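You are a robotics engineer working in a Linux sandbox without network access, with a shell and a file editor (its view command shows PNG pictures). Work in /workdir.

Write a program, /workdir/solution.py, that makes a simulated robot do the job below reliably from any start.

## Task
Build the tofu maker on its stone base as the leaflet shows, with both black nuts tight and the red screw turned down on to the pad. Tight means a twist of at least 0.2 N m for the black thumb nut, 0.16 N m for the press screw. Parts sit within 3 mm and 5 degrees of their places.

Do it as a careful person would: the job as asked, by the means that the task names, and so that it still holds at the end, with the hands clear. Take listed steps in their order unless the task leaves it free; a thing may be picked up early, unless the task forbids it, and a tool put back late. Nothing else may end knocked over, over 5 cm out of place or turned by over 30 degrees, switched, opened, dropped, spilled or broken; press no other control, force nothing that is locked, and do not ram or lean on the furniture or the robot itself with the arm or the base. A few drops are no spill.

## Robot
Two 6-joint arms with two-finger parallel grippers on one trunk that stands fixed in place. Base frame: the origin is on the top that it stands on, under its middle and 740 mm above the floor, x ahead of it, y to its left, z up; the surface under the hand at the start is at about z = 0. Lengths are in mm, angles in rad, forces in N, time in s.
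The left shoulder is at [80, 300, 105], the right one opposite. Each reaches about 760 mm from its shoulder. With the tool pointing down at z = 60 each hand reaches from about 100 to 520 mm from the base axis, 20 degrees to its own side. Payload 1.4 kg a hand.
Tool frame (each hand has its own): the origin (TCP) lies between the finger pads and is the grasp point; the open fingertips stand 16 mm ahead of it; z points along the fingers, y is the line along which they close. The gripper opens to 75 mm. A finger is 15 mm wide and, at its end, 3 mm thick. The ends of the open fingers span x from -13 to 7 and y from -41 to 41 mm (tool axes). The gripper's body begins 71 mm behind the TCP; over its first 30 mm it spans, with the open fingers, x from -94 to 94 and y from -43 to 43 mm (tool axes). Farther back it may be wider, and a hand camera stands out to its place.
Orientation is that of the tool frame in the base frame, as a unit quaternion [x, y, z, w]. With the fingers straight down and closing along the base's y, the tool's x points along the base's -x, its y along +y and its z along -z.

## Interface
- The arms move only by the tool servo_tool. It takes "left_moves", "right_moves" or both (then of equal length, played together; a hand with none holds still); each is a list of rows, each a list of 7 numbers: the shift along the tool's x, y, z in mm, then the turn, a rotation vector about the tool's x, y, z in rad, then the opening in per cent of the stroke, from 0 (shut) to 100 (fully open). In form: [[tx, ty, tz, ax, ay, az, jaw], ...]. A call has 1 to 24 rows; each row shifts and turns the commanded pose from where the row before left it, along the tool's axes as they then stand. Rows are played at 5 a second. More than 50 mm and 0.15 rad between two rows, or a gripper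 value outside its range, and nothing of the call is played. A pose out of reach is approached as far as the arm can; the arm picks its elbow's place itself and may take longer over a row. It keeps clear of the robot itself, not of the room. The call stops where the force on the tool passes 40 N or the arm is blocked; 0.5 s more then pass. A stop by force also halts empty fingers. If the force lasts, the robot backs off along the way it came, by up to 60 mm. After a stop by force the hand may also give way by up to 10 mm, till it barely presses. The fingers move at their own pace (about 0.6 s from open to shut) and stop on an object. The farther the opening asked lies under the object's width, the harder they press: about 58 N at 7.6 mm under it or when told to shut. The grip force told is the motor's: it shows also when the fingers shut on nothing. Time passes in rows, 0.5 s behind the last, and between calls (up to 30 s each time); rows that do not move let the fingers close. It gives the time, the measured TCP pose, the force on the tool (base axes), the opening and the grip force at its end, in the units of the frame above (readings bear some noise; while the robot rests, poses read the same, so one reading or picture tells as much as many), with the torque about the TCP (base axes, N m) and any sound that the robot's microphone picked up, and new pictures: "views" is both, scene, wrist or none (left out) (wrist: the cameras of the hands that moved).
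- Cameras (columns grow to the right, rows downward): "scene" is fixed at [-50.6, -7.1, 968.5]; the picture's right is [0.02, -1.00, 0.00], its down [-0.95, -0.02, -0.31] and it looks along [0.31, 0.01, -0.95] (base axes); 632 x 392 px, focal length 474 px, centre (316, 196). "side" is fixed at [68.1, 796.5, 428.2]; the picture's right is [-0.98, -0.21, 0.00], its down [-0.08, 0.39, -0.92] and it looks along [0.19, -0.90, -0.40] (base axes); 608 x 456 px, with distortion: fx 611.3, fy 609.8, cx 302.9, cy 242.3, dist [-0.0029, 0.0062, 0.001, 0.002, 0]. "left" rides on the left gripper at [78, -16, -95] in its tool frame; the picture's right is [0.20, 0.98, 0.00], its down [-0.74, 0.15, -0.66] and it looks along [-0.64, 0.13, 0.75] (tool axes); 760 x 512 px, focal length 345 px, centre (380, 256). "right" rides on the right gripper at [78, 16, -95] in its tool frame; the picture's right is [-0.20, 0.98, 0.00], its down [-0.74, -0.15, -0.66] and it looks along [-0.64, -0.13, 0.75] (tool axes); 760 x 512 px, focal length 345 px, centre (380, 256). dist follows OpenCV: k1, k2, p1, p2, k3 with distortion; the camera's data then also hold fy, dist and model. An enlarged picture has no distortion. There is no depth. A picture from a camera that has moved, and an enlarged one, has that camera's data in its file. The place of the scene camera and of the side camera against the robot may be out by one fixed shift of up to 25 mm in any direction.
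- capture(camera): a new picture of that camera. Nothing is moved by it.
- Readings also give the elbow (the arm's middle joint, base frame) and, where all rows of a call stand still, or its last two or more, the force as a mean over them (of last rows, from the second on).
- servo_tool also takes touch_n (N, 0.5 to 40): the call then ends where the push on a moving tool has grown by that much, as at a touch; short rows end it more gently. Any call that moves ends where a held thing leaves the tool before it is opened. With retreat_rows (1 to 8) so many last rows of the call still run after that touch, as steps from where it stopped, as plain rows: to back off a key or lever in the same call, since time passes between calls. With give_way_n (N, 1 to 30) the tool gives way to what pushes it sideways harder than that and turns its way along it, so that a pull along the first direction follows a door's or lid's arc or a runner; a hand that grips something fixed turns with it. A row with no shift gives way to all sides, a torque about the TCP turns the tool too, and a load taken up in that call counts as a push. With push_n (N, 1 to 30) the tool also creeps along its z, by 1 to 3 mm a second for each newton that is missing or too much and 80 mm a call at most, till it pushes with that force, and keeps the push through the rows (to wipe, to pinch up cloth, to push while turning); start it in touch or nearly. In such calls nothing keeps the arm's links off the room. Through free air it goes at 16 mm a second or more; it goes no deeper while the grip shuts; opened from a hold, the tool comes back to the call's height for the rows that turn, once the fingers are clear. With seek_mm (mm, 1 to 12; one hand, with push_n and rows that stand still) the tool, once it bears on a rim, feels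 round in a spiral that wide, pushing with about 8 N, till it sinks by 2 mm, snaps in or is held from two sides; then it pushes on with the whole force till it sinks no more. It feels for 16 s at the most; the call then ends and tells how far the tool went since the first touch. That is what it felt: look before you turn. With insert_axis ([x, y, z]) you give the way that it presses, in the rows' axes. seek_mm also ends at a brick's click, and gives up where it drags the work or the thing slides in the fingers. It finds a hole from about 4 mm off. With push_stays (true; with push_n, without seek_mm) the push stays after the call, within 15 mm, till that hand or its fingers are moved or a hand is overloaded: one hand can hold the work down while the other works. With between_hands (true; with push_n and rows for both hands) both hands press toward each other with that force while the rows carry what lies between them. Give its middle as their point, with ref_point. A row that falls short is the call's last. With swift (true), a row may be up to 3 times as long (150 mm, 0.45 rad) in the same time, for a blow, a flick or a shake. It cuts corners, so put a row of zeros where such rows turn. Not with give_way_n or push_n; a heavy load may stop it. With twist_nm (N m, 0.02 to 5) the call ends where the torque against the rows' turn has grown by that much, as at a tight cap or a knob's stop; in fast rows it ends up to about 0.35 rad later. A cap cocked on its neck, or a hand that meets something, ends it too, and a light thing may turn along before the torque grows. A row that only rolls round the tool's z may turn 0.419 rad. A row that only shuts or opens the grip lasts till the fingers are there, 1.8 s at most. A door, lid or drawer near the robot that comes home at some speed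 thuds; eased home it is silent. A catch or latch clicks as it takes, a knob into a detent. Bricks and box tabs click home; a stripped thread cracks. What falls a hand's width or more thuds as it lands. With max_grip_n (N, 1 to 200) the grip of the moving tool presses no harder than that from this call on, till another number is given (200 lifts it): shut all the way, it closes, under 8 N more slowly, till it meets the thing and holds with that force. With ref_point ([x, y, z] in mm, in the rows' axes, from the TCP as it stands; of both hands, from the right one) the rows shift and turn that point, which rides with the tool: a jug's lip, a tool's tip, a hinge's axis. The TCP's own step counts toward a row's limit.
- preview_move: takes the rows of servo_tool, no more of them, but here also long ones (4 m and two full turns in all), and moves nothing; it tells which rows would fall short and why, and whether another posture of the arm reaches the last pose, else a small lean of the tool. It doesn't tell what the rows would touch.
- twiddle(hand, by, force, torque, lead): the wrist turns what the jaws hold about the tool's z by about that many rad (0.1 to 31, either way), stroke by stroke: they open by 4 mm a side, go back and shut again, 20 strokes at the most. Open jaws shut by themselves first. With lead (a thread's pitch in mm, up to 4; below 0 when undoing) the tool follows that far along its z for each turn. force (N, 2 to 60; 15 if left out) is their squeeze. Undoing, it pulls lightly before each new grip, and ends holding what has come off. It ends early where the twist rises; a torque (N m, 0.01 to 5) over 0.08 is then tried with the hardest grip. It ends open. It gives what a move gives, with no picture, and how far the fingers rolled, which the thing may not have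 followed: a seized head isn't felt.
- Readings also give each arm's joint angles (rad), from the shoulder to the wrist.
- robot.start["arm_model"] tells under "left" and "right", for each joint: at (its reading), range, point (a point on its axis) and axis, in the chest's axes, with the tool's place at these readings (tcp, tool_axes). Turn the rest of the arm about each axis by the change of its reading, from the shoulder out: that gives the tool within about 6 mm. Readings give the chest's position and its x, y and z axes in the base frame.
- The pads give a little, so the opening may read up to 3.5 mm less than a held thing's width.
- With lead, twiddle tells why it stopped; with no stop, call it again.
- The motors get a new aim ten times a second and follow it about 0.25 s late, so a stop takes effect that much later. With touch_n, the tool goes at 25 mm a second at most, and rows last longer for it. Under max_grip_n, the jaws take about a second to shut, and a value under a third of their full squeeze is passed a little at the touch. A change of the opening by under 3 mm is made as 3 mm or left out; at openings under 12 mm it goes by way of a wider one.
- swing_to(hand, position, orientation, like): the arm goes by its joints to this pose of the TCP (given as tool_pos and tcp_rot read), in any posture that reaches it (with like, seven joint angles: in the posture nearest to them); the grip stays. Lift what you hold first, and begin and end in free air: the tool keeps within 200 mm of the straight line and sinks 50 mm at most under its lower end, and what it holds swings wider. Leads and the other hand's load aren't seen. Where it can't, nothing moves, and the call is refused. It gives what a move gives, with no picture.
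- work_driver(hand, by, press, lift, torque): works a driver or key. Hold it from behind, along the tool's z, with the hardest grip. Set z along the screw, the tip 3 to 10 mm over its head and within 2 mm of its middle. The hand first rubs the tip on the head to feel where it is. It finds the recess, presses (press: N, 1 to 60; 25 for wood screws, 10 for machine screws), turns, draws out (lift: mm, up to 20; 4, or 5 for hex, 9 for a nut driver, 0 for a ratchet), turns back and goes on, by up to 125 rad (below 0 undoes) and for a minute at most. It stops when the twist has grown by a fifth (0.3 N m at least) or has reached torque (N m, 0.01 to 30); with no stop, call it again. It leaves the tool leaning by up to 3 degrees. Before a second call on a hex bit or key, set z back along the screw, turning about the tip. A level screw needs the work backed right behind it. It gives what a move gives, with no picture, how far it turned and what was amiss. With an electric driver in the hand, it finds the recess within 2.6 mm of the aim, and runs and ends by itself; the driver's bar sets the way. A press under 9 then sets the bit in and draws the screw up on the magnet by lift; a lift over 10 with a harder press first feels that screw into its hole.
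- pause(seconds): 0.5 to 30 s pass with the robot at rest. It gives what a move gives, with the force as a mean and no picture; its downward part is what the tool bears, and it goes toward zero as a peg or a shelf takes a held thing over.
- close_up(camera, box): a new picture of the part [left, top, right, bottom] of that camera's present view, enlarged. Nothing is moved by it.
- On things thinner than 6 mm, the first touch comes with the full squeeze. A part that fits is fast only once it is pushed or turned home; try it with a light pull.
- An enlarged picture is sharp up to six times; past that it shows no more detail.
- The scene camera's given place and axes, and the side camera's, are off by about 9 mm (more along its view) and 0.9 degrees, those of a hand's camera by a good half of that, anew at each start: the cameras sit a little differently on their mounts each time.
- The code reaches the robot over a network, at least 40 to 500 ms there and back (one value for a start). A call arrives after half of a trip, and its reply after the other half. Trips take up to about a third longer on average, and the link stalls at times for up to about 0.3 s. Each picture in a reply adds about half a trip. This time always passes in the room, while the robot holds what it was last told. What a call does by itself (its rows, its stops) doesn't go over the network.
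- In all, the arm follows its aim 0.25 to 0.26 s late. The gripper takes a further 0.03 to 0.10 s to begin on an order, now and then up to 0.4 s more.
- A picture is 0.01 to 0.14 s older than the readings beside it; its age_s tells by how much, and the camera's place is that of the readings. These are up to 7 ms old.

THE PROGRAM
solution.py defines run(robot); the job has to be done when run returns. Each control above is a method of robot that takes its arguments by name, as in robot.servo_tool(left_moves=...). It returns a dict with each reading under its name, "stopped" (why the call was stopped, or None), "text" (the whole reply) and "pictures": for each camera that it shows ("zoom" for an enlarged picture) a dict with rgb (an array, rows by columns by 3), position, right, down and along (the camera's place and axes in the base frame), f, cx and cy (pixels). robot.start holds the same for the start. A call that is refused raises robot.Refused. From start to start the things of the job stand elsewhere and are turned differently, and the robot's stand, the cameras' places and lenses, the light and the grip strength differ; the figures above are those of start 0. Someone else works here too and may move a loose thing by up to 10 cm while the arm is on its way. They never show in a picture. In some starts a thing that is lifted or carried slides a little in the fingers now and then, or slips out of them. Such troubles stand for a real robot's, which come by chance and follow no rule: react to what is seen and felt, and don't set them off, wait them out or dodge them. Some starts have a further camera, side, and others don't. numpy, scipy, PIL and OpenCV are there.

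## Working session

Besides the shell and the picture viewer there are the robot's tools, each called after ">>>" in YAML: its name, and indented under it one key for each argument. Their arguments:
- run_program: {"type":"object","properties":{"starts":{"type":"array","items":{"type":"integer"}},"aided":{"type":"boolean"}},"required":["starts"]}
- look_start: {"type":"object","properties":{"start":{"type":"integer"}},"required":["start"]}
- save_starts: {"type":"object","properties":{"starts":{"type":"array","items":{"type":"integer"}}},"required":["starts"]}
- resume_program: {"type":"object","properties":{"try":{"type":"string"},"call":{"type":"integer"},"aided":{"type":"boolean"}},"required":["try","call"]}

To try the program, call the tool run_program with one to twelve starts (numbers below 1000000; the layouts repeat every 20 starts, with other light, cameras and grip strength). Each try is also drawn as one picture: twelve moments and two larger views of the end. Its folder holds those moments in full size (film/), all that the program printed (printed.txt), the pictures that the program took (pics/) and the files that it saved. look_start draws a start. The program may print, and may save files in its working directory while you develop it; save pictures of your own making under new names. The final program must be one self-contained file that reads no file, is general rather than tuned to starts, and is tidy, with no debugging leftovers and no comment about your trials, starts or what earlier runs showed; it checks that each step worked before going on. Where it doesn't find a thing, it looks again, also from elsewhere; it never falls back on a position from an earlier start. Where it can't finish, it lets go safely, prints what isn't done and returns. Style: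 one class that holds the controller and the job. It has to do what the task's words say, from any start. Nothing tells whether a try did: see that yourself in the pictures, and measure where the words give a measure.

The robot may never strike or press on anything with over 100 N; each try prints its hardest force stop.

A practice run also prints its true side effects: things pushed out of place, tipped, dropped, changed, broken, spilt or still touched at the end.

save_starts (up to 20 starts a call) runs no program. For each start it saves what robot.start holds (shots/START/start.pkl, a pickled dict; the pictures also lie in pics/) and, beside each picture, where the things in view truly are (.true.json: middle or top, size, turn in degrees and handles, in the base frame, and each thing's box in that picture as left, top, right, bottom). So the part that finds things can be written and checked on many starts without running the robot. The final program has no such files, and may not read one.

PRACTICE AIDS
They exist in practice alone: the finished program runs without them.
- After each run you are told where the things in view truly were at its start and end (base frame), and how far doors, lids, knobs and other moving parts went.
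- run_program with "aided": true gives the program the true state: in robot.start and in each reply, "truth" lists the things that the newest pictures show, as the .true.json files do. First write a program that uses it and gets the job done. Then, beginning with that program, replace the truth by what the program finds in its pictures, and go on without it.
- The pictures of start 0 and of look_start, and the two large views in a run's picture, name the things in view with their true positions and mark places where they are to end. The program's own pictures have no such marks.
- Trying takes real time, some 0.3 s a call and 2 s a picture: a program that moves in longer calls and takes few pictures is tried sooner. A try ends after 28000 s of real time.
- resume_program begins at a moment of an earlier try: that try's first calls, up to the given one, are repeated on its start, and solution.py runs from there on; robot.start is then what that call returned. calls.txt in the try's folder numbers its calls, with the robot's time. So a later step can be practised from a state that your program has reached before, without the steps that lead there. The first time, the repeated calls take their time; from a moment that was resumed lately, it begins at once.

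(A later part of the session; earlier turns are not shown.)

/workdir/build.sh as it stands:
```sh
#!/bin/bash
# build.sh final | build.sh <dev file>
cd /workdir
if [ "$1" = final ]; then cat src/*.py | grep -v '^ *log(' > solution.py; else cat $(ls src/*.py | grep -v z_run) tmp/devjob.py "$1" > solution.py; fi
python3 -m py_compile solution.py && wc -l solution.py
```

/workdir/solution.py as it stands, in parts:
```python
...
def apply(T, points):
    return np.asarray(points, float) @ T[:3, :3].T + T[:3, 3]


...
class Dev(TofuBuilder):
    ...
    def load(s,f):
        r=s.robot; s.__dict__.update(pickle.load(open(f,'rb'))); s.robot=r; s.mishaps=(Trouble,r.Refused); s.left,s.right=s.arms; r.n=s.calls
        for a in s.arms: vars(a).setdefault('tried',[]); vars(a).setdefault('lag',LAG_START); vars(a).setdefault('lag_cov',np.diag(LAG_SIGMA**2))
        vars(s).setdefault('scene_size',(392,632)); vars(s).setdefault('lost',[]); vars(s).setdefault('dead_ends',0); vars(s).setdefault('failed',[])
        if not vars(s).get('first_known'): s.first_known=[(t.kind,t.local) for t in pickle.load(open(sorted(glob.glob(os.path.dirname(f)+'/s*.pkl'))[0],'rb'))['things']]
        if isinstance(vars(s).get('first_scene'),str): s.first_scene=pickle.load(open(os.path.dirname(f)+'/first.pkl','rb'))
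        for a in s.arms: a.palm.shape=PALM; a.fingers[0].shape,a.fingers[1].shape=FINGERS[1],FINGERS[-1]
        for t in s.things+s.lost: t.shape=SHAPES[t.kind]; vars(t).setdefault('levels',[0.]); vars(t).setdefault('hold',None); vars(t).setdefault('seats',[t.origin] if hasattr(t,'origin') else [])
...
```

```bash
cd /workdir && cat src/i_handle.py
```

```text
    # ------------------------------------------------------------ choosing holds

    def cost_at(self, arm, tool, opening, thing, rises, bound=np.inf, slant=0.0):
        """How cramped the hand and its joints are at heights above a pose; infinite where that passes a bound. A pose
        that has been tried in this step costs more, and is not tried a third time."""
        path = [None]
        for rise in rises:
            path.append(angles_for(arm, backed(tool, rise, slant), path[-1], 2.5 * DEG))
            if path[-1] is None:
                return np.inf
        tries = sum(np.linalg.norm(gap(tool, tried) * (1, 1, 1, 60, 60, 60)) < 18 for tried in arm.tried)
        cost = 15 * DEG / min(joint_room(arm, angles) for angles in path[1:]) + (6 * tries if tries < 2 else np.inf)
        for angles in path[1:]:
            room = self.clearance(arm, angles, opening, thing, None, 14.0) if cost < bound else 0
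            if room < 1.5:
                return np.inf
            cost += 12 / room - 12 / 14
        return cost

    def ways_to_hold(self, arm, thing, place, grips, final=False):
        """For each grip that will do with a thing at a place: the least cost, and the turn and opening for it."""
        spec, ways = HOLDS[thing.kind], {}
        rises = np.linspace(spec.free_at + 1, spec.entry + 8, 4) if final else (1, 12, 25, 50)
        for gape in [spec.gape - 2] if final else [18, 9]:
            opening = min(STROKE, spec.width + gape)
            for k in [k for k in grips if k not in ways]:
                least, (awkward, grip) = np.inf, spec.grips[k]
                for spin in spec.spins:
                    tool = place @ spin @ grip
                    level = abs(tool[2, 1]) < 10 * DEG and awkwardness(shifted(tool, Z), opening) < np.inf
                    cost = self.cost_at(arm, tool, opening, thing, rises, least) if level else np.inf
                    if cost < least:
                        least = cost
                        ways[k] = SimpleNamespace(cost=cost + awkward / 2 + 3 * (gape == 9), spin=spin, opening=opening)
        return ways

    @staticmethod
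    def best_hold(thing, takes, puts):
        """The best grip among those that do both for taking and for putting, or None."""
        spec = HOLDS[thing.kind]
        holds = [SimpleNamespace(cost=takes[k].cost + puts[k].cost, grip=spec.grips[k][1], width=spec.width, slant=0.0,
                                 take=takes[k].spin, put=puts[k].spin, opening=takes[k].opening)
                 for k in takes if k in puts]
        return min(holds, key=lambda hold: hold.cost, default=None)

    def free_spots(self, thing, spots):
        """Those of some poses on the table that are free, each with a cost; the roomiest and nearest first."""
        free = []
        for spot in spots:
            room, (x, y) = 40.0, spot[:2, 3]
            for body in self.things + self.holders + self.fences + [MAST]:
                if body is not thing and room > 12:
                    room = distance_between(body.shape, body.local, thing.shape, spot, room)
            if room > 12:
                free.append((np.hypot(x - 60, abs(y) + 300) / 100 + max(200 - x, 0) / 30 + 20 / room, spot))
        return sorted(free, key=lambda entry: entry[0])

    def random_spots(self, thing, rest):
        """Free poses on the table in which a thing lies as it does at rest; the same ones till a plan fails."""
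        places = np.random.default_rng(self.dead_ends).uniform((185, -210, 0, 0), (440, 230, 0, 2 * np.pi), (700, 4))
        return self.free_spots(thing, [flat_pose(*place) @ rest for place in places])[:200]

    def plan_ferry(self, taker, thing, puts):
        """The arm, hold and spot that best bring an upright thing to where a hand can take it on, or None."""
        every, plans = range(len(HOLDS[thing.kind].grips)), []
        bringers = [(arm, self.ways_to_hold(arm, thing, thing.local, every)) for arm in self.arms]
        bringers = [(arm, takes) for arm, takes in bringers if takes]
        if not bringers or thing.kind == "screw":
            return None
        yaws = np.arange(0, 180, 30) * DEG if len(HOLDS[thing.kind].spins) == 2 else [0.0]
        spots = [flat_pose(x, y, 0, yaw) for x in range(150, 421, 20) for y in range(-160, 141, 20) for yaw in yaws]
        for cost, spot in self.free_spots(thing, spots)[:200]:
            taking = self.best_hold(thing, self.ways_to_hold(taker, thing, spot, puts), puts)
            for arm, takes in bringers if taking else []:
                hold = self.best_hold(thing, takes, self.ways_to_hold(arm, thing, spot, takes))
                if hold:
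                    total = cost + taking.cost + hold.cost
                    plans.append(SimpleNamespace(cost=total, arm=arm, hold=hold, spot=spot @ hold.put, tip=np.eye(4)))
            if len(plans) >= 12:
                break
        return min(plans, key=lambda plan: plan.cost, default=None)

    def plan_turn(self, taker, thing, puts):
        """The first of the fewest moves that bring a thing, however it lies, to where a hand can take it; or None."""
        kind, pinches, spins = thing.kind, pinches_of(thing.kind), np.array(HOLDS[thing.kind].spins)
        rests, tips = rests_of(kind), TIPS.get(kind, [0])
        spots = [self.random_spots(thing, rest) for rest in rests]
        leaving = np.array([[awkwardness(rest @ pinches.grips, pinches.widths) + abs(tip) / 30
                             for rest in rests_of(kind, tip)] for tip in tips])

        @cache
        def ahead(moves):
            """For each rest and pinch, how awkward it is at best to go on from there in so many more moves."""
            if moves:
                return leaving.min(0) + (leaving[0] + pinches.unsure + ahead(moves - 1).min(0)).min(1, keepdims=True)
            return np.where(np.arange(len(rests))[:, None] == 0, leaving.min(0), np.inf)

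        @cache
        def tip_for(rest, k):
            return inverse(rests[rest]) @ rests_of(kind, tips[leaving[:, rest, k].argmin()])[rest]

        def cost_of(arm, k, place, bound):
            opening = pinches.widths[k] + PINCH_GAPE
            return self.cost_at(arm, place @ pinches.grips[k], opening, thing, (4, 15, 35, 55), bound, PINCH_SLANT)

        @cache
        def goes_on(rest, n, moves):
            spot = spots[rest][n][1]
            if moves:
                return any(takes(spot, moves - 1, 30, 7))
            return any(way.cost < 15 for way in self.ways_to_hold(taker, thing, spot, puts).values())

        @cache
        def put(a, k, moves):
            """How an arm can leave the thing from a pinch, so many moves from the end: cost, spot and tip; or None."""
            costs = ((cost + cost_of(self.arms[a], k, spot @ tip_for(rest, k), 9), rest, n)
                     for rest in np.flatnonzero(ahead(moves)[:, k] < np.inf)
                     for n, (cost, spot) in enumerate(spots[rest]))
            fitting = ((cost, rest, n) for cost, rest, n in costs if cost < np.inf and (moves or goes_on(rest, n, 0)))
            return next(((cost, spots[rest][n][1], tip_for(rest, k))
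                         for cost, rest, n in sorted(itertools.islice(fitting, 8)) if goes_on(rest, n, moves)), None)

        def takes(place, moves, tries, bound):
            costs = awkwardness(place @ spins[:, None] @ pinches.grips, pinches.widths)
            costs += pinches.unsure + ahead(moves).min(0)
            order = np.argsort(costs * self.draws.uniform(1, 1.5, costs.shape), axis=None)[:np.isfinite(costs).sum()]
            options = ((s, k) for s, k in zip(*np.unravel_index(order, costs.shape)) if slides_on(kind, k))
            for (s, k), (a, arm) in itertools.product(itertools.islice(options, tries), enumerate(self.arms)):
                cost = costs[s, k] + cost_of(arm, k, place @ spins[s], bound)
                if cost < np.inf and put(a, k, moves):
                    width, (more, spot, tip) = pinches.widths[k], put(a, k, moves)
                    hold = SimpleNamespace(grip=pinches.grips[k], take=spins[s], width=width,
                                           opening=width + PINCH_GAPE, slant=PINCH_SLANT)
                    yield SimpleNamespace(cost=cost + more, arm=arm, hold=hold, spot=spot, tip=tip)

        for moves in range(3):
            plans = list(itertools.islice(takes(thing.local, moves, 600, np.inf), 6))
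            if plans:
                log("turn plan", moves, [round(float(plan.cost), 1) for plan in plans])
                return min(plans, key=lambda plan: plan.cost)
        return None

    # ------------------------------------------------------------ picking and placing

    def steer(self, arm, wanted, within, tries=3):
        """Looks and corrects till the tool is near the pose that wanted() gives: within (level mm, upright mm, deg).
        Gives how many times that it is still off."""
        for attempt in range(tries + 1):
            miss = gap(arm.tool.local, wanted())
            off = (np.array([np.hypot(*miss[:2]), abs(miss[2]), np.linalg.norm(miss[3:]) / DEG]) / within).max()
            if off < 1 or attempt == tries:
                return off
            self.glide(arm, wanted(), 12, look=True)

    def pick(self, arm, thing, hold):
        """Takes a thing and lifts it."""
        def over(rise):
            return backed(thing.local @ hold.take @ hold.grip, rise, hold.slant)

        sure = SEEN if thing.checked else FOUND - 0.06
        arm.tried.append(over(0))
        self.travel(arm, over(50), hold.opening)
        self.confirm(thing, sure)
        self.steer(arm, partial(over, 25), (3, 4, 2))
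        self.confirm(thing, sure)
        if self.steer(arm, partial(over, -1 if hold.slant else 0), (2, 2, 1.5), 5) > 2.3:
            thing.fall = 0
            raise Trouble("the fingers do not get down round the " + thing.kind)
        self.set_jaw(arm, 0, rest=2, max_grip_n=200)
        if not -4.5 < arm.opening - hold.width < 5:
            self.set_jaw(arm, hold.opening, rest=2)
            thing.fall = 0
            raise Trouble("the fingers do not close on the " + thing.kind)
        thing.hold, thing.seats, thing.returning = hold, [thing.local @ hold.take], False
        thing.checked, thing.levels = False, [0.0, SLAB_TOP, thing.local[2, 3]]
        slide = between(np.eye(4), inverse(arm.tool.local) @ thing.seats[0] @ hold.grip) * (1, 0, 1, 0, 1, 0)
        in_hand = nudged(np.eye(4), slide) @ inverse(hold.grip)
        self.relocate(thing, in_hand, ON_TABLE, arm.tool)
        thing.slack, thing.usual = carried(spread(1.2, 0.5, 1.2, 1, 2, 1), in_hand), 0.75
        arm.held = thing
        self.lift(arm, 35, look=True)

    def tool_for(self, arm, goal, rise=0.0):
        """The tool's pose that brings what it holds to a goal, or that far above it."""
        return shifted(goal @ inverse(arm.held.local), Z * rise)

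    def offset_from(self, arm, goal):
        return world(arm.held)[:3, 3] - goal[:3, 3]

    def relax(self, arm):
        """Takes the strain off the arm where it stands."""
        self.play(arm, [slack_aim(arm, arm.angles)], rest=1)

    def let_go(self, arm, gape, fall):
        """Opens the fingers and rises; what was held may sink by so much. Gives the thing."""
        self.relax(arm)
        thing = self.release(arm, fall)
        self.set_jaw(arm, min(STROKE, arm.opening + gape), rest=2)
        if thing.hold.slant:
            self.glide(arm, arm.tool.local @ pose(-Z * thing.hold.slant), 8)
        self.lift(arm, 30)
        return thing

    def sink(self, arm, goal, end):
        """Lowers what is held in short steps till it is that high over its goal or rests on something."""
        heights = [np.inf, np.inf, self.offset_from(arm, goal)[2]]
        while end + 0.5 < heights[-1] < heights[-3] - 2.5:
            self.glide(arm, self.tool_for(arm, goal, max(heights[-1] - 4.5, end - 3)), 3, free=False)
            heights.append(self.offset_from(arm, goal)[2])

    def bear(self, arm, goal, shifts, load):
        """Aims what is held at level shifts from its goal, bearing down on whatever holds it up with a load (N)."""
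        centre = self.tool_for(arm, goal, self.offset_from(arm, goal)[2])
        path = path_through(arm, [shifted(centre, np.r_[shift, 0]) for shift in shifts], arm.angles)
        if path is None:
            raise Trouble("a pose is out of the %s arm's reach" % arm.hand)
        self.play(arm, aims_for(arm, path[1:] + strain(arm, world(arm.held)[:3, 3], -Z * load)))

    def work_in(self, arm, goal, home, widest):
        """Slides what is held round widening circles about its goal; tells whether it sank on the way."""
        aim, level = np.split(self.offset_from(arm, goal()), [2])
        centre, radius, spots, angle = np.zeros(2), 4.0, [], np.arctan2(-aim[1], -aim[0]) - np.pi / 4
        while radius <= widest:
            angles = angle + np.arange(7) * np.pi / 12
            arc = centre + radius * np.c_[np.cos(angles), np.sin(angles)]
            arc += np.maximum(1 - np.arange(7) / 4, 0)[:, None] * (aim - arc[0])
            self.bear(arm, goal(), arc[1:], 3.0)
            aim, angle, offset = arc[-1], angles[-1], self.offset_from(arm, goal())
            log("   stir", radius, centre, aim, d6(gap(goal(), world(arm.held))), arm.force)
            spots.append(offset[:2])
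            if offset[2] < max(home, level - 5):
                return True
            if len(spots) == 4:
                centre, radius, spots = np.clip(centre - 1.3 * np.mean(spots, axis=0), -7, 7), radius + 1.5, []
                self.look(arm)
        return False

    def lower(self, arm, goal, entry, end, home):
        """Lowers what is held from above the height entry to the height end over the place that goal() gives. It is in
        once it is under the height home."""
        arm.held.seats.append(goal())
        if arm.held.kind not in THREADS:
            arm.held.levels.append(goal()[2, 3])
        self.travel(arm, self.tool_for(arm, goal(), entry + 14))
        if SLAB_TOP - 5 < goal()[2, 3] < SLAB_TOP + 5:
            self.confirm(self.named("base")[0], 0.3)
        widest, height, dodge = HOLDS[arm.held.kind].stir if entry > FREE_ENTRY else 4, entry, np.zeros(6)
        for _ in range(40 // widest if entry > FREE_ENTRY else 2):
            self.steer(arm, lambda: self.tool_for(arm, nudged(goal(), dodge), height + 4), (1.2, 2.5, 1))
            for _ in range(8):
                self.sink(arm, nudged(goal(), dodge), end)
                self.look(arm)
                log("   sunk", d6(gap(goal(), world(arm.held))), arm.force)
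                if self.offset_from(arm, goal())[2] < home:
                    return
                if not self.work_in(arm, goal, home, widest):
                    break
            height = self.offset_from(arm, goal())[2] + 2
            dodge = self.draws.uniform(-1, 1, 6) * (1.5, 0.5, 0, 0, 2 * DEG, 0.3 * DEG)
            self.glide(arm, self.tool_for(arm, goal(), height + 8), 8, look=True)
            if any(thing.placed for thing in self.doubtful()):
                break
        raise Trouble("the %s does not go in" % arm.held.kind)

    def stand_down(self, arm, place, entry=FREE_ENTRY, tip=np.eye(4)):
        """Sets what is held at a place where it stands free, or lets it go tipped so that it sinks into that place."""
        self.lower(arm, lambda: place @ tip, entry, 0, 4)
        thing = self.let_go(arm, min(14, arm.held.hold.opening - arm.held.hold.width), 1)
        thing.local = thing.local @ inverse(tip)
        if self.inspect(thing) is None:
            raise Trouble("the %s is not where it was set down" % thing.kind)

    def spare_spot(self, arm):
        """A free pose on the table at which a hand can leave what it holds, or None."""
        thing = arm.held
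        rests = np.array([rest @ spin for rest in rests_of(thing.kind) for spin in HOLDS[thing.kind].spins])
        costs = awkwardness(rests @ inverse(thing.local), thing.hold.width)
        spots = self.random_spots(thing, rests[costs.argmin()]) if costs.min() < np.inf else []
        return next((spot for _, spot in spots
                     if self.cost_at(arm, self.tool_for(arm, spot), thing.hold.opening, thing, (2, 25, 50)) < 9), None)

    def put_back(self, arm):
        """Sets what is held down where it was taken; on a free spot if that was on other parts or has failed."""
        thing, origin = arm.held, arm.held.seats[0]
        foot = apply(origin, thing.shape.skin)[:, 2].min()
        spot = self.spare_spot(arm) if thing.returning or foot > 16 else None
        thing.returning = True
        if spot is None:
            self.stand_down(arm, origin, HOLDS[thing.kind].entry if foot > 3 else FREE_ENTRY)
        else:
            self.stand_down(arm, spot)

    def plan_fetch(self, thing, goal):
        """The next move toward setting a thing at a goal, by the left hand if it can; the last move has no spot."""
        for arm in self.arms:
            place = self.facing(arm, goal, 0, 0) if thing.kind in THREADS else goal
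            puts = self.ways_to_hold(arm, thing, place, range(len(HOLDS[thing.kind].grips)), final=True)
            hold = self.best_hold(thing, self.ways_to_hold(arm, thing, thing.local, puts), puts)
            if hold:
                return SimpleNamespace(arm=arm, hold=hold, spot=None)
            move = puts and (self.plan_ferry(arm, thing, puts) or self.plan_turn(arm, thing, puts))
            if move:
                return move
        thing.fall, self.left.tried, self.right.tried = 0, [], []
        self.dead_ends += 1
        raise Trouble("no hand can get at the " + thing.kind)

    def fetch(self, thing, goal):
        """Takes a thing with a hand that can set it at a goal, by way of spots on the table if need be."""
        for _ in range(5):
            move = self.plan_fetch(thing, goal)
            log("MOVE", thing.kind, move.arm.hand, move.hold.width, move.hold.slant, move.hold.grip[:3, 3], None if move.spot is None else (move.spot[:3, 3], move.spot[:3, 2]))
            self.pick(move.arm, thing, move.hold)
            if move.spot is None:
                return move.arm
            move.arm.tried.append(move.spot @ move.tip @ move.hold.grip)
            self.stand_down(move.arm, move.spot, tip=move.tip)
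        raise Trouble("the %s does not come to lie within reach" % thing.kind)

    @staticmethod
    def sits(actual, kind, place, within=2.6):
        """Tells whether a pose of a part is at a place, by so many mm and a few degrees."""
        misses = [gap(place @ spin, actual) for spin in HOLDS[kind].spins[:2]]
        if len(HOLDS[kind].spins) > 2:
            misses = [np.r_[misses[0][:3], cross(Z, actual[:3, 2])]]
        return any(max(np.hypot(*miss[:2]), abs(miss[2])) < within and np.linalg.norm(miss[3:]) < 4 * DEG
                   for miss in misses)

    def set_in(self, thing, place):
        """Fetches a part, sets it at the place that place() gives, and checks that it sits there."""
        if self.sits(thing.local, thing.kind, place()):
            return
        arm = self.fetch(thing, place())
        spec, put = HOLDS[thing.kind], thing.hold.put
        self.lower(arm, lambda: place() @ put, spec.entry, spec.free_at, spec.home)
        for _ in range(2):
            offset = self.offset_from(arm, place())
            if np.hypot(*offset[:2]) > 1.2:
                self.glide(arm, self.tool_for(arm, place() @ put, offset[2]), 3, free=False)
        view = self.inspect(self.let_go(arm, spec.gape, max(self.offset_from(arm, place())[2], 0) + 1))
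        log("SET", thing.kind, d6(gap(place() @ put, thing.local)))
        if view is None or not self.sits(thing.local, thing.kind, place()):
            raise Trouble("the %s does not sit in its place" % thing.kind)
        self.tie(thing, place() @ put, spread(0.7, 0.7, 0.2, 0.3, 0.15, 0.5))
        self.observe([view], 3)
```

```bash
cd /workdir && cat src/j_turn.py src/k_job.py src/z_run.py src/a_doc.py; cat tmp/t21.py; cat tmp/ed.py
```

```text
    # ------------------------------------------------------------ screwing
    # The wrist cannot point straight down at this height, so the leaning hand swings round the thread's axis.

    def facing(self, arm, seat, height, angle):
        """A threaded part's pose at a height over its seat, turned by an angle from the way the arm reaches out."""
        out = seat[:3, 3] - arm.linkage.point[0]
        return flat_pose(*(seat[:3, 3] + Z * height), np.arctan2(out[1], out[0]) + angle)

    def widest_swing(self, arm, seat, height, grip, choices):
        """The first of the angles (deg) to which the hand can swing either way."""
        for angle in np.array(choices) * DEG:
            if all(angles_for(arm, self.facing(arm, seat, height, way * angle) @ grip) is not None for way in (1, -1)):
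                return angle
        raise Trouble("the %s hand has no room to turn" % arm.hand)

    def swing(self, arm, start, grip, by, sink=0.0, load=0.0, **options):
        """Sets the jaws, then turns the hand about a pose's upright as it sinks; tells if the twist stopped it."""
        count = int(abs(by) / 0.125) + 1
        steps = [start @ flat_pose(0, 0, -sink * s, by * s) @ grip for s in np.arange(1, count + 1) / count]
        path = path_through(arm, steps, arm.angles)
        if path is None:
            raise Trouble("a pose is out of the %s arm's reach" % arm.hand)
        stopped = self.play(arm, [None] + aims_for(arm, path[1:] + strain(arm, start[:3, 3], -Z * load)), **options)
        log("swing", round(by / DEG), stopped, d6(gap(steps[-1], arm.tool.local)), arm.force, arm.torque.round(2).tolist(), arm.opening, self.robot.last["t"])
        return stopped

    def holds_fast(self, arm):
        """Tells whether what is in the hand stays down under a light pull."""
        height, point = arm.tool.local[2, 3], world(arm.held)[:3, 3]
        self.play(arm, [slack_aim(arm, arm.angles) + strain(arm, point, Z * pull) for pull in (0, 2.5, 5, 7)], rest=1)
        self.relax(arm)
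        log("pull", arm.tool.local[2, 3] - height, arm.force)
        return arm.tool.local[2, 3] - height < 2.5

    def start_thread(self, arm, seat):
        """Sets what is held on its thread and turns it till that holds it; then leaves it to the thread."""
        spec, unveer = HOLDS[arm.held.kind], flat_pose(0, 0, 0, np.pi - yaw_of(arm.held.hold.grip))
        for _ in range(3):
            grip = unveer @ inverse(arm.held.local)
            first = self.widest_swing(arm, seat(), spec.entry + 16, grip, range(60, 0, -10)) - 5 * DEG
            self.lower(arm, lambda: self.facing(arm, seat(), 0, first) @ unveer, spec.entry, spec.free_at, spec.home)
            height, grip = self.offset_from(arm, seat())[2], unveer @ inverse(arm.held.local)
            last = self.widest_swing(arm, seat(), height, grip, (60, 45, 30, 15))
            self.swing(arm, self.facing(arm, seat(), height, first), grip, -first - last, load=3.0, look=True)
            if self.holds_fast(arm):
                return self.inspect(self.let_go(arm, spec.gape, 1))
        raise Trouble("the %s does not take on its thread" % arm.held.kind)

    def regrip(self, arm, thing, seat, grip, most, look=False):
        """Opens the fingers and swings them back round a part, lobe by lobe, up to an angle; gives that angle."""
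        ahead = self.facing(arm, seat, max(thing.local[2, 3] - seat[2, 3], 0), 0)
        now = wrap(yaw_of(arm.tool.local @ inverse(grip)) - yaw_of(ahead))
        by = min((most + 8 * DEG - now) // (60 * DEG) * 60 * DEG, most - now)
        arm.jaw = HOLDS[thing.kind].width + 16
        self.swing(arm, ahead @ flat_pose(0, 0, 0, now), grip, by)
        wanted = ahead @ flat_pose(0, 0, 0, now + by) @ grip
        miss = gap(arm.tool.local, wanted)[:3]
        arm.command = shifted(arm.command, -0.6 * miss)
        if look or np.linalg.norm(miss) > 2:
            self.glide(arm, wanted, 5, look=look, free=False)
        return now + by

    def run_down(self, arm, thing, seat, grip, free):
        """Turns a started part in light strokes till it meets its seat; adds the twists read as it ran to free."""
        thread = THREADS[thing.kind]
        for count in range(50):
            half = self.widest_swing(arm, seat(), max(thing.local[2, 3] - seat()[2, 3], 0), grip, (60, 45, 30))
            first = self.regrip(arm, thing, seat(), grip, half, look=count % 3 == 0)
            height = max(thing.local[2, 3] - seat()[2, 3], 0)
            start, arm.jaw = self.facing(arm, seat(), height, first), 0
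            sink = min(height, thread.pitch * (first + half) / (2 * np.pi))
            stopped = self.swing(arm, start, grip, -first - half, sink, max_grip_n=thread.squeeze, twist_nm=0.15)
            if not -4.5 < arm.opening - HOLDS[thing.kind].width < 5:
                raise Trouble("the fingers do not close on the " + thing.kind)
            yaw = yaw_of(arm.tool.local @ inverse(grip))
            height = max(height - thread.pitch * wrap(yaw_of(start) - yaw) / (2 * np.pi), 0)
            thing.local = flat_pose(*(seat()[:3, 3] + Z * height), yaw)
            self.loosen(thing, spread(0.1, 0.1, 0.3, 0.1, 0.1, 3))
            if stopped or height < 0.3 and count % 6 == 5:
                return
            free.append(arm.torque[2])
        raise Trouble("the %s does not run down" % thing.kind)

    def tighten(self, arm, thing, seat, grip, free):
        """Turns a seated part on in small steps; tells whether it took its twist. Free is the reading with no twist."""
        tight = THREADS[thing.kind].tight
        self.regrip(arm, thing, seat(), grip, 55 * DEG, look=True)
        self.set_jaw(arm, 0, max_grip_n=200)
        aim, start, twists = present_aim(arm), arm.angles, [0.0]
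        about, held = thing.local[:3, 3], arm.tool.local
        for angle in np.arange(1.5, 60, 1.5) * DEG:
            angles = angles_for(arm, pose(about, turn(-Z * angle)) @ pose(-about) @ held, start)
            if angles is None:
                break
            self.play(arm, [aim + angles - start], rest=2)
            twists.append(arm.torque[2] - free)
            if twists[-1] > tight:
                self.play(arm, [], rest=2)
                twists.append(arm.torque[2] - free)
            log("tight", round(angle / DEG, 1), d6(gap(held, arm.tool.local)), arm.force, np.round(twists[-2:], 2).tolist(), arm.opening)
            if min(twists[-2:]) > tight:
                return True
        return False

    def on_thread(self, thing, seat):
        offset = thing.local[:3, 3] - seat[:3, 3]
        return thing.fall is None and np.hypot(*offset[:2]) < 4 and -4 < offset[2] < HOLDS[thing.kind].home

    def screw_on(self, thing, seat):
        """Fetches a threaded part unless it is on its thread, turns it down to seat() and tightens it."""
        arm, spec = self.left, HOLDS[thing.kind]
        grip, free = spec.grips[0][1], []
        if not self.on_thread(thing, seat()):
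            self.start_thread(self.fetch(thing, seat()), seat)
        if not self.on_thread(thing, seat()):
            raise Trouble("the %s is not on its thread" % thing.kind)
        height = thing.local[2, 3] - seat()[2, 3]
        angle = wrap(yaw_of(thing.local) - yaw_of(self.facing(arm, seat(), 0, 0)), 60 * DEG)
        self.relocate(thing, self.facing(arm, seat(), height, angle), spread(0.5, 0.5, 1, 0.1, 0.1, 3))
        self.travel(arm, self.facing(arm, seat(), height + 35, angle) @ grip, spec.width + 16)
        self.steer(arm, lambda: self.facing(arm, seat(), height + 20, angle) @ grip, (3, 4, 2))
        self.steer(arm, lambda: self.facing(arm, seat(), height, angle) @ grip, (2, 2, 2))
        try:
            for _ in range(5):
                self.run_down(arm, thing, seat, grip, free)
                if self.tighten(arm, thing, seat, grip, np.median(free or [0.1])):
                    break
            else:
                raise Trouble("the %s does not come tight" % thing.kind)
        finally:
            thing.fall, thing.levels = 0, [seat()[2, 3]]
            self.relax(arm)
            self.set_jaw(arm, spec.width + 16, rest=2)
            self.lift(arm, 30)
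        self.inspect(thing)
        log("SET", thing.kind, thing.local[:3, 3] - seat()[:3, 3])
        if thing.fall is not None or not self.sits(thing.local, thing.kind, seat(), 3):
            raise Trouble("the %s is not down on its seat" % thing.kind)

    # ------------------------------------------------------------ the job

    def on_base(self, x, y, z, yaw=0.0):
        return self.named("base")[0].local @ flat_pose(x, y, z, yaw)

    def over_base(self, thing, point=(0, 0, 0)):
        """Where a point of a thing lies in the base's frame."""
        return apply(inverse(self.on_base(0, 0, 0)) @ world(thing), point)

    def plate_place(self):
        return self.on_base(0, 0, SLAB_TOP)

    def long_wall_place(self, side):
        """Midway between plate and rail, and in line with the other long wall."""
        others = [self.over_base(wall)[0] for wall in self.named("long wall", True)]
        plate = self.over_base(self.named("plate")[0])
        along, across = np.clip([sum(others[:1]), plate[1]], -1, 1)
        return self.on_base(along, side * LONG_WALL_Y + across / 2, SLAB_TOP)

    def short_wall_place(self, end):
        """Across the notches of both long walls."""
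        notches = [max((self.over_base(wall, (way * SHORT_WALL_X, 0, 45)) for way in (1, -1)), key=lambda p: end * p[0])
                   for wall in self.named("long wall")]
        middle, across = np.mean(notches, axis=0), notches[0] - notches[1]
        return self.on_base(*middle[:2], SLAB_TOP, np.arctan2(across[1], across[0]))

    def board_place(self):
        """As near to the base's middle as the walls allow."""
        middle = np.array([np.mean([self.over_base(wall, Z * 55)[axis] for wall in self.named(kind)])
                           for axis, kind in enumerate(("short wall", "long wall"))])
        return self.on_base(*(middle - np.clip(middle, -0.7, 0.7)), SLAB_TOP + WALL_HEIGHT - 12)

    def pad_place(self):
        return self.on_base(*self.over_base(self.named("board")[0], Z * 32)[:2], SLAB_TOP + WALL_HEIGHT + 20)

    def beam_place(self):
        return self.on_base(0, 0, SHOULDER)

    def nut_place(self, end):
        return self.on_base(end * POST_X, 0, SHOULDER + 20)

    def screw_place(self):
        return self.on_base(*self.over_base(self.named("beam")[0], Z * 20)[:2], SLAB_TOP + WALL_HEIGHT + 36)

    def steps(self):
        """The leaflet's steps in their order: a kind of part, and what gives its place."""
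        return [("plate", self.plate_place),
                ("long wall", partial(self.long_wall_place, 1)), ("long wall", partial(self.long_wall_place, -1)),
                ("short wall", partial(self.short_wall_place, 1)), ("short wall", partial(self.short_wall_place, -1)),
                ("board", self.board_place), ("pad", self.pad_place), ("beam", self.beam_place),
                ("nut", partial(self.nut_place, 1)), ("nut", partial(self.nut_place, -1)), ("screw", self.screw_place)]

    def next_step(self):
        for kind, place in self.steps():
            if not any(np.linalg.norm(thing.local[:3, 3] - place()[:3, 3]) < 15 for thing in self.named(kind, True)):
                return kind, place
        return None

    def install(self, kind, place):
        """Sets in a part of a kind: one that has been handled if there is one, or else the nearest."""
        thing = min(self.named(kind, False),
                    key=lambda thing: (thing.hold is None, np.linalg.norm(thing.local[:3, 3] - place()[:3, 3])))
        (self.screw_on if kind in THREADS else self.set_in)(thing, place)
        thing.placed, self.left.tried, self.right.tried = True, [], []

    def advance(self):
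        """Does the first step that is not done; tells whether there was one."""
        self.take_stock()
        step = self.next_step()
        if step:
            self.install(*step)
        return bool(step)

    def persist(self, action, tries=8):
        """Does an action, beginning it anew after each mishap."""
        for _ in range(tries - 1):
            try:
                return action()
            except self.mishaps as trouble:
                log("TROUBLE", self.robot.n, trouble)
                print("%s; trying again" % trouble)
        return action()

    def withdraw(self):
        """Sets down whatever is held and takes the hands clear."""
        for arm in self.arms:
            if arm.held:
                self.put_back(arm)
            self.park(arm)

    def build(self):
        try:
            for arm in self.arms:
                self.calibrate(arm)
            self.persist(self.survey, 3)
            if all(self.persist(self.advance) for _ in range(2 * len(KIT))):
                raise Trouble("parts keep coming out of their places")
            print("The tofu maker is built.")
        except self.mishaps as trouble:
            undone = self.missing() + [thing.kind for thing in self.things if not thing.placed]
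            print("Not done (%s): %s." % (trouble, ", ".join(kind for kind in undone if kind != "base")))
        with suppress(*self.mishaps):
            self.persist(self.withdraw, 4)


def run(robot):
    TofuBuilder(robot).build()
"""Builds the tofu maker: plate, long walls, short walls, board, pad, beam, both nuts and the press screw.

The parts are found by their tops in the scene camera's picture and then followed by fitting their edges to every
picture of the hand cameras. The same fits tell how far each arm truly is from its readings. Each step is checked
in a picture before the next begins, and after a mishap the job goes on from what is then seen.
"""
from dev import *
import re
stops=[]; passed=[]
for f in sorted(glob.glob('/workdir/runs/*/rec.pkl')):
    run=f.split('/')[-2]
    if run[:3]<'029' or run.endswith('start19') or run[:3] in('039','040','041'): continue
    try:
        fh=open(f,'rb'); rec=[]
        while True:
            try: rec.append(pickle.load(fh))
            except EOFError: break
        st=rec[0][2]
        if 'arm_model' not in st: continue
        links={h:new_linkage(st,h) for h in('left','right')}
    except Exception as e: continue
    for i,(m,kw,r) in enumerate(rec):
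        if m!='servo_tool' or not isinstance(r,dict): continue
        h='left' if 'left_moves' in kw else 'right'
        T,P,_=forward(links[h],read_joints(r,h)); o='left' if h=='right' else 'right'; To,Po,_=forward(links[o],read_joints(r,o))
        mm=re.search(r'would meet (.*?);',r['text'])
        (stops if mm else passed).append((run,i,h,mm and mm[1],T,P,r[h+'_opening'],To,Po))
pickle.dump((stops,passed),open('/workdir/tmp/stops.pkl','wb'))
print(len(stops),len(passed))
for run,i,h,why,T,P,op,To,Po in stops:
    if 'body' in why: print(run,i,h,'tcp',T[:3,3].round().astype(int),'palm',apply(T,(-44,0,-90)).round().astype(int),'heel',apply(T,(-94,0,-71)).round().astype(int),'cam',apply(T,(86,0,-105)).round().astype(int),'J4,5,6',P[3:].round().astype(int).tolist())
def sub(p,old,new,n=1):
    s=open(p).read(); assert old in s,(p,old); open(p,'w').write(s.replace(old,new) if n==0 else s.replace(old,new,n))
def span(p,a,b,new):
    s=open(p).read(); i=s.index(a); j=s.index(b,i) if b else len(s); open(p,'w').write(s[:i]+new+s[j:])
A,B,C,D,E,F,G,H,I,J,K=['/workdir/src/'+n+'.py' for n in 'a_math b_shape c_parts d_fit e_arm f_find g_core h_find i_handle j_turn k_job'.split()]
DEV='/workdir/tmp/devjob.py'
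```

```bash
cd /workdir && ./build.sh final && awk 'length>120' solution.py | wc -l && cat src/e_arm.py | sed -n 1,140p; cd tmp && OMP_NUM_THREADS=1 python3 - <<'E'
import pickle,numpy as np
from dev import *
stops,passed=pickle.load(open('stops.pkl','rb'))
print(len(stops),len(passed))
for run,i,h,why,T,P,op,To,Po in stops:
    print(run,i,h,why,'tcp',T[:3,3].round().astype(int),'palm',apply(T,(-44,0,-90)).round().astype(int),'heel',apply(T,(-94,0,-71)).round().astype(int),'cam',apply(T,(86,0,-105)).round().astype(int))
E
```

```text
2493 solution.py
0


# ---------------------------------------------------------------- arm kinematics

JOINTS = [0, 1, 3, 4, 5, 6]
STROKE = 75.0
STIFFNESS = np.array([80, 80, 80, 40, 10, 10]) * 1000.0  # N mm a rad

# The terms of an arm's error: for each joint an offset, a backlash, a sag and a passing play, then how the tool and
# the arm's foot are set off. The readings are taken to be right about the TCP's place at the start.
OFFSET, BACKLASH, SAG, PLAY, TOOL, FOOT = (slice(6 * i, 6 * i + 6) for i in range(6))
ERROR_SIGMA = np.array([[0.6, 0.5, 0.6, 3.2, 2.0, 2.8], [0.08, 0.03, 0.03, 0.04, 0.08, 0.05],
                        [0.01, 0.3, 0.5, 0.6, 0.6, 0.1], [0.07, 0.06, 0.07, 0.1, 0.1, 0.1],
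                        [40, 30, 40, 0.3, 0.3, 0.3], [50, 50, 50, 0.25, 0.25, 0.1]]).ravel() * DEG
ERROR_DRIFT = np.repeat([0.03, 0, 0.1, 0, 0.1, 0.3], 6) * ERROR_SIGMA

# The terms of how far a joint rests from its aim: its friction band, its droop, and a shift of the commanded pose.
BAND = slice(0, 6)
LAG_START = np.r_[np.array([0.27, 0.6, 0.52, 0.4, 0.42, 0.45]) * DEG, np.zeros(9)]
LAG_SIGMA = np.repeat([0.12 * DEG, 0.25 * DEG, 2.0], [6, 6, 3])
LAG_DRIFT = np.repeat([0.01 * DEG, 0.06 * DEG, 0.4], [6, 6, 3])


def new_linkage(start, hand):
    model = start["arm_model"][hand]
    chest = pose(start["chest position"], Rotation.from_matrix(np.array(start["chest axes"]).T).as_matrix())
    tool = pose(model["tcp"], Rotation.from_matrix(np.array(model["tool_axes"]).T).as_matrix())
    return SimpleNamespace(at=np.array(model["at"])[JOINTS], range=np.array(model["range"])[JOINTS],
                           point=apply(chest, np.array(model["point"])[JOINTS]), tool=chest @ tool,
                           axis=unit(np.array(model["axis"])[JOINTS] @ chest[:3, :3].T))


def forward(linkage, angles):
    """The tool's pose, and a point and the direction of each joint's axis."""
    T, points, axes = np.eye(4), [], []
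    for point, axis, change in zip(linkage.point, linkage.axis, angles - linkage.at):
        points.append(T[:3, :3] @ point + T[:3, 3])
        axes.append(T[:3, :3] @ axis)
        R = turn(axis * change)
        T = T @ pose(point - R @ point, R)
    return T @ linkage.tool, np.array(points), np.array(axes)


def gap(A, B):
    """The shift and the turn, along the base's axes, that lead from A to B."""
    return np.r_[B[:3, 3] - A[:3, 3], turn_vector(B[:3, :3] @ A[:3, :3].T)]


def jacobian(T, points, axes):
    return np.vstack([cross(axes, T[:3, 3] - points).T, axes.T])


def solve_joints(linkage, goal, angles):
    """The joint angles nearest to the given ones that reach the goal, or None."""
    scale = np.array([1, 1, 1, 200, 200, 200])
    for _ in range(25):
        T, points, axes = forward(linkage, angles)
        miss = gap(T, goal) * scale
        if np.abs(miss).max() < 0.01:
            return angles
        J = jacobian(T, points, axes) * scale[:, None]
        step = np.linalg.solve(J.T @ J + 10 * np.eye(6), J.T @ miss)
        angles = angles + step * min(1, 0.5 / np.abs(step).max())
    return None


def hand_pose(place, heading, lean=0.0):
    """Fingers down, the hand camera looking toward the heading, the fingers leaning that way (both in rad)."""
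    return pose(place, turn(Z * heading) @ turn(-Y * lean) @ np.diag([-1.0, 1, -1]))


def read_pose(reply, hand):
    return pose(reply[hand + "_tool_pos"], Rotation.from_quat(reply[hand + "_tcp_rot"]).as_matrix())


def read_joints(reply, hand):
    return np.array(reply[hand + "_joint angles"])[JOINTS]


def new_arm(start, hand):
    """Angles are as read, way is each joint's last direction, and tried holds the poses used in the present step."""
    tool = new_frame(read_pose(start, hand))
    error = np.zeros(len(ERROR_SIGMA))
    error[BACKLASH] = np.array([-0.1, 0, 0, -0.02, -0.07, -0.02]) * DEG
    return SimpleNamespace(
        hand=hand, linkage=new_linkage(start, hand), tool=tool, command=tool.local, error=error, foot=np.eye(4),
        camera=new_frame(inverse(tool.local) @ camera_pose(start["pictures"][hand]), tool),
        fingers=[new_frame(np.eye(4), tool, FINGERS[side], 1.5) for side in (1, -1)],
        palm=new_frame(np.eye(4), tool, PALM, 2.0), lens=new_frame(np.eye(4), tool, LENSES[hand]),
        angles=read_joints(start, hand), way=np.zeros(6), lag=LAG_START, lag_cov=np.diag(LAG_SIGMA ** 2),
        jaw=STROKE, opening=STROKE, force=np.zeros(3), torque=np.zeros(3), held=None, tried=[])


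def limbs_of(arm):
    """A generous shape round a whole arm as it stands, in the base frame."""
    joints = np.vstack([forward(arm.linkage, arm.angles)[1], apply(arm.tool.local, [(-40, 0, -70), (60, 0, -110)])])
    sizes = (60, 65, 65, 65, 65, 65, 55, 35)
    lumps = [box_corners(joint - size, joint + size) for joint, size in zip(joints, sizes)]
    return hull_shape(*(np.vstack(pair) for pair in zip(lumps, lumps[1:])))


def error_terms(arm, angles, way):
    """The matrix that turns an arm's error terms into joint angle errors."""
    T, points, axes = forward(arm.linkage, angles)
    load = dot(cross(apply(T, (-44, 0, -90)) - points, -Z), axes) / 300
    return np.hstack([np.eye(6), np.diag(way), np.diag(load), np.eye(6), np.zeros((6, 12))])


def foot_error(arm):
    """The motion, in the base frame, by which the whole arm is set off."""
    R = turn(arm.error[FOOT][3:])
    home, bent = (forward(arm.linkage, arm.linkage.at + way * arm.error[OFFSET])[0][:3, 3] for way in (0, 1))
    return pose(home + arm.error[FOOT][:3] - R @ bent, R)


def set_error(arm, error):
    arm.error = error
    arm.foot = foot_error(arm)
    arm.tool.local = true_pose(arm, arm.angles, arm.way)


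def true_pose(arm, angles, way=np.zeros(6)):
    """Where the tool truly is at these readings."""
    bent = forward(arm.linkage, angles + error_terms(arm, angles, way) @ arm.error)[0]
    return nudged(arm.foot @ bent, arm.error[TOOL])


def error_effect(arm):
    """How the tool's true pose, along its own axes, changes with the arm's error terms."""
    terms = error_terms(arm, arm.angles, arm.way)
    now = forward(arm.linkage, arm.angles + terms @ arm.error)
    home = forward(arm.linkage, arm.linkage.at + arm.error[OFFSET])
    effect = jacobian(*now) @ terms
    effect[:3, OFFSET] -= jacobian(*home)[:3]
    effect[:, FOOT] = np.eye(6)
    effect[:3, FOOT][:, 3:] = cross(np.eye(3), now[0][:3, 3] - home[0][:3, 3]).T
    effect = np.kron(np.eye(2), arm.tool.local[:3, :3].T) @ effect
    effect[:, TOOL] = np.eye(6)
    return effect

31 37802
033_start3 111 left the other arm tcp [ 121 -219  236] palm [ 121 -194  333] heel [ 130 -244  350] cam [ 99 -87 261]
034_start2 252 right the robot's body tcp [ 75 -68  69] palm [  70 -107  161] heel [ 82 -61 186] cam [  44 -200   73]
034_start2 256 right the robot's body tcp [ 75 -71  68] palm [  69 -109  160] heel [ 80 -63 185] cam [  44 -203   73]
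034_start2 298 right the robot's body tcp [ 80 -62  69] palm [  74 -101  161] heel [ 86 -56 187] cam [  47 -194   73]
034_start2 302 right the robot's body tcp [ 80 -65  69] palm [  73 -104  161] heel [ 86 -58 187] cam [  47 -197   73]
034_start2 322 right the robot's body tcp [ 82 -58  69] palm [ 75 -97 161] heel [ 87 -51 186] cam [  50 -190   73]
042_start8 154 right the robot's body tcp [ 224 -164   86] palm [ 216 -177  185] heel [ 250 -137  197] cam [ 140 -264  124]
042_start8 157 right the robot's body tcp [ 221 -165   89] palm [ 214 -177  188] heel [ 248 -137  200] cam [ 139 -265  128]
042_start8 160 right the robot's body tcp [ 222 -167   87] palm [ 215 -178  186] heel [ 249 -138  198] cam [ 139 -266  127]
042_start8 163 right the robot's body tcp [ 222 -169  107] palm [ 209 -186  204] heel [ 243 -148  220] cam [ 136 -270  136]
042_start8 166 right the robot's body tcp [ 222 -168  105] palm [ 210 -186  203] heel [ 243 -147  219] cam [ 137 -270  135]
042_start8 169 right the robot's body tcp [ 224 -166   84] palm [ 217 -178  184] heel [ 251 -139  196] cam [ 141 -266  123]
042_start8 172 right the robot's body tcp [ 223 -166   84] palm [ 216 -177  183] heel [ 250 -138  195] cam [ 140 -266  124]
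046_start1 41 right the robot's body tcp [ 150 -106   53] palm [  67 -128  104] heel [  36 -131   60] cam [ 166 -114  188]
047_start17 732 right the other arm tcp [138 297 249] palm [126 244 333] heel [133 286 366] cam [114 165 230]
047_start17 733 right the other arm tcp [137 298 250] palm [125 245 334] heel [132 286 367] cam [113 166 230]
047_start17 742 right the other arm tcp [140 299 252] palm [127 244 335] heel [134 285 369] cam [115 168 229]
047_start17 743 right the other arm tcp [139 300 254] palm [126 245 336] heel [133 285 371] cam [114 169 230]
047_start17 744 right the other arm tcp [139 301 253] palm [126 245 336] heel [133 286 370] cam [114 170 230]
047_start2 696 left the robot's body tcp [196 150  73] palm [109 162 120] heel [ 80 169  75] cam [203 142 208]
047_start2 699 left the robot's body tcp [196 149  72] palm [108 161 119] heel [ 80 168  74] cam [203 142 207]
047_start2 728 left the robot's body tcp [146 166  74] palm [ 57 161 119] heel [ 28 163  73] cam [151 157 209]
047_start2 732 left the robot's body tcp [146 166  70] palm [ 59 159 118] heel [ 28 162  74] cam [157 156 205]
047_start2 762 left the robot's body tcp [182 188  75] palm [ 93 171 119] heel [ 65 172  73] cam [187 177 210]
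047_start2 766 left the robot's body tcp [182 189  75] palm [ 93 173 119] heel [ 65 173  73] cam [186 178 210]
047_start4 717 left the robot's body tcp [184 133  73] palm [ 98 149 120] heel [ 69 156  76] cam [193 127 208]
047_start4 721 left the robot's body tcp [184 133  72] palm [ 97 149 120] heel [ 68 155  75] cam [191 128 208]
047_start4 754 left the robot's body tcp [136 148  77] palm [ 45 147 119] heel [ 18 149  73] cam [137 143 213]
047_start4 758 left the robot's body tcp [138 148  79] palm [ 46 148 121] heel [ 20 150  74] cam [138 144 215]
047_start4 790 left the robot's body tcp [172 174  77] palm [ 82 165 120] heel [ 55 165  74] cam [175 169 213]
047_start4 794 left the robot's body tcp [173 178  78] palm [ 82 168 120] heel [ 55 168  74] cam [174 171 214]
```

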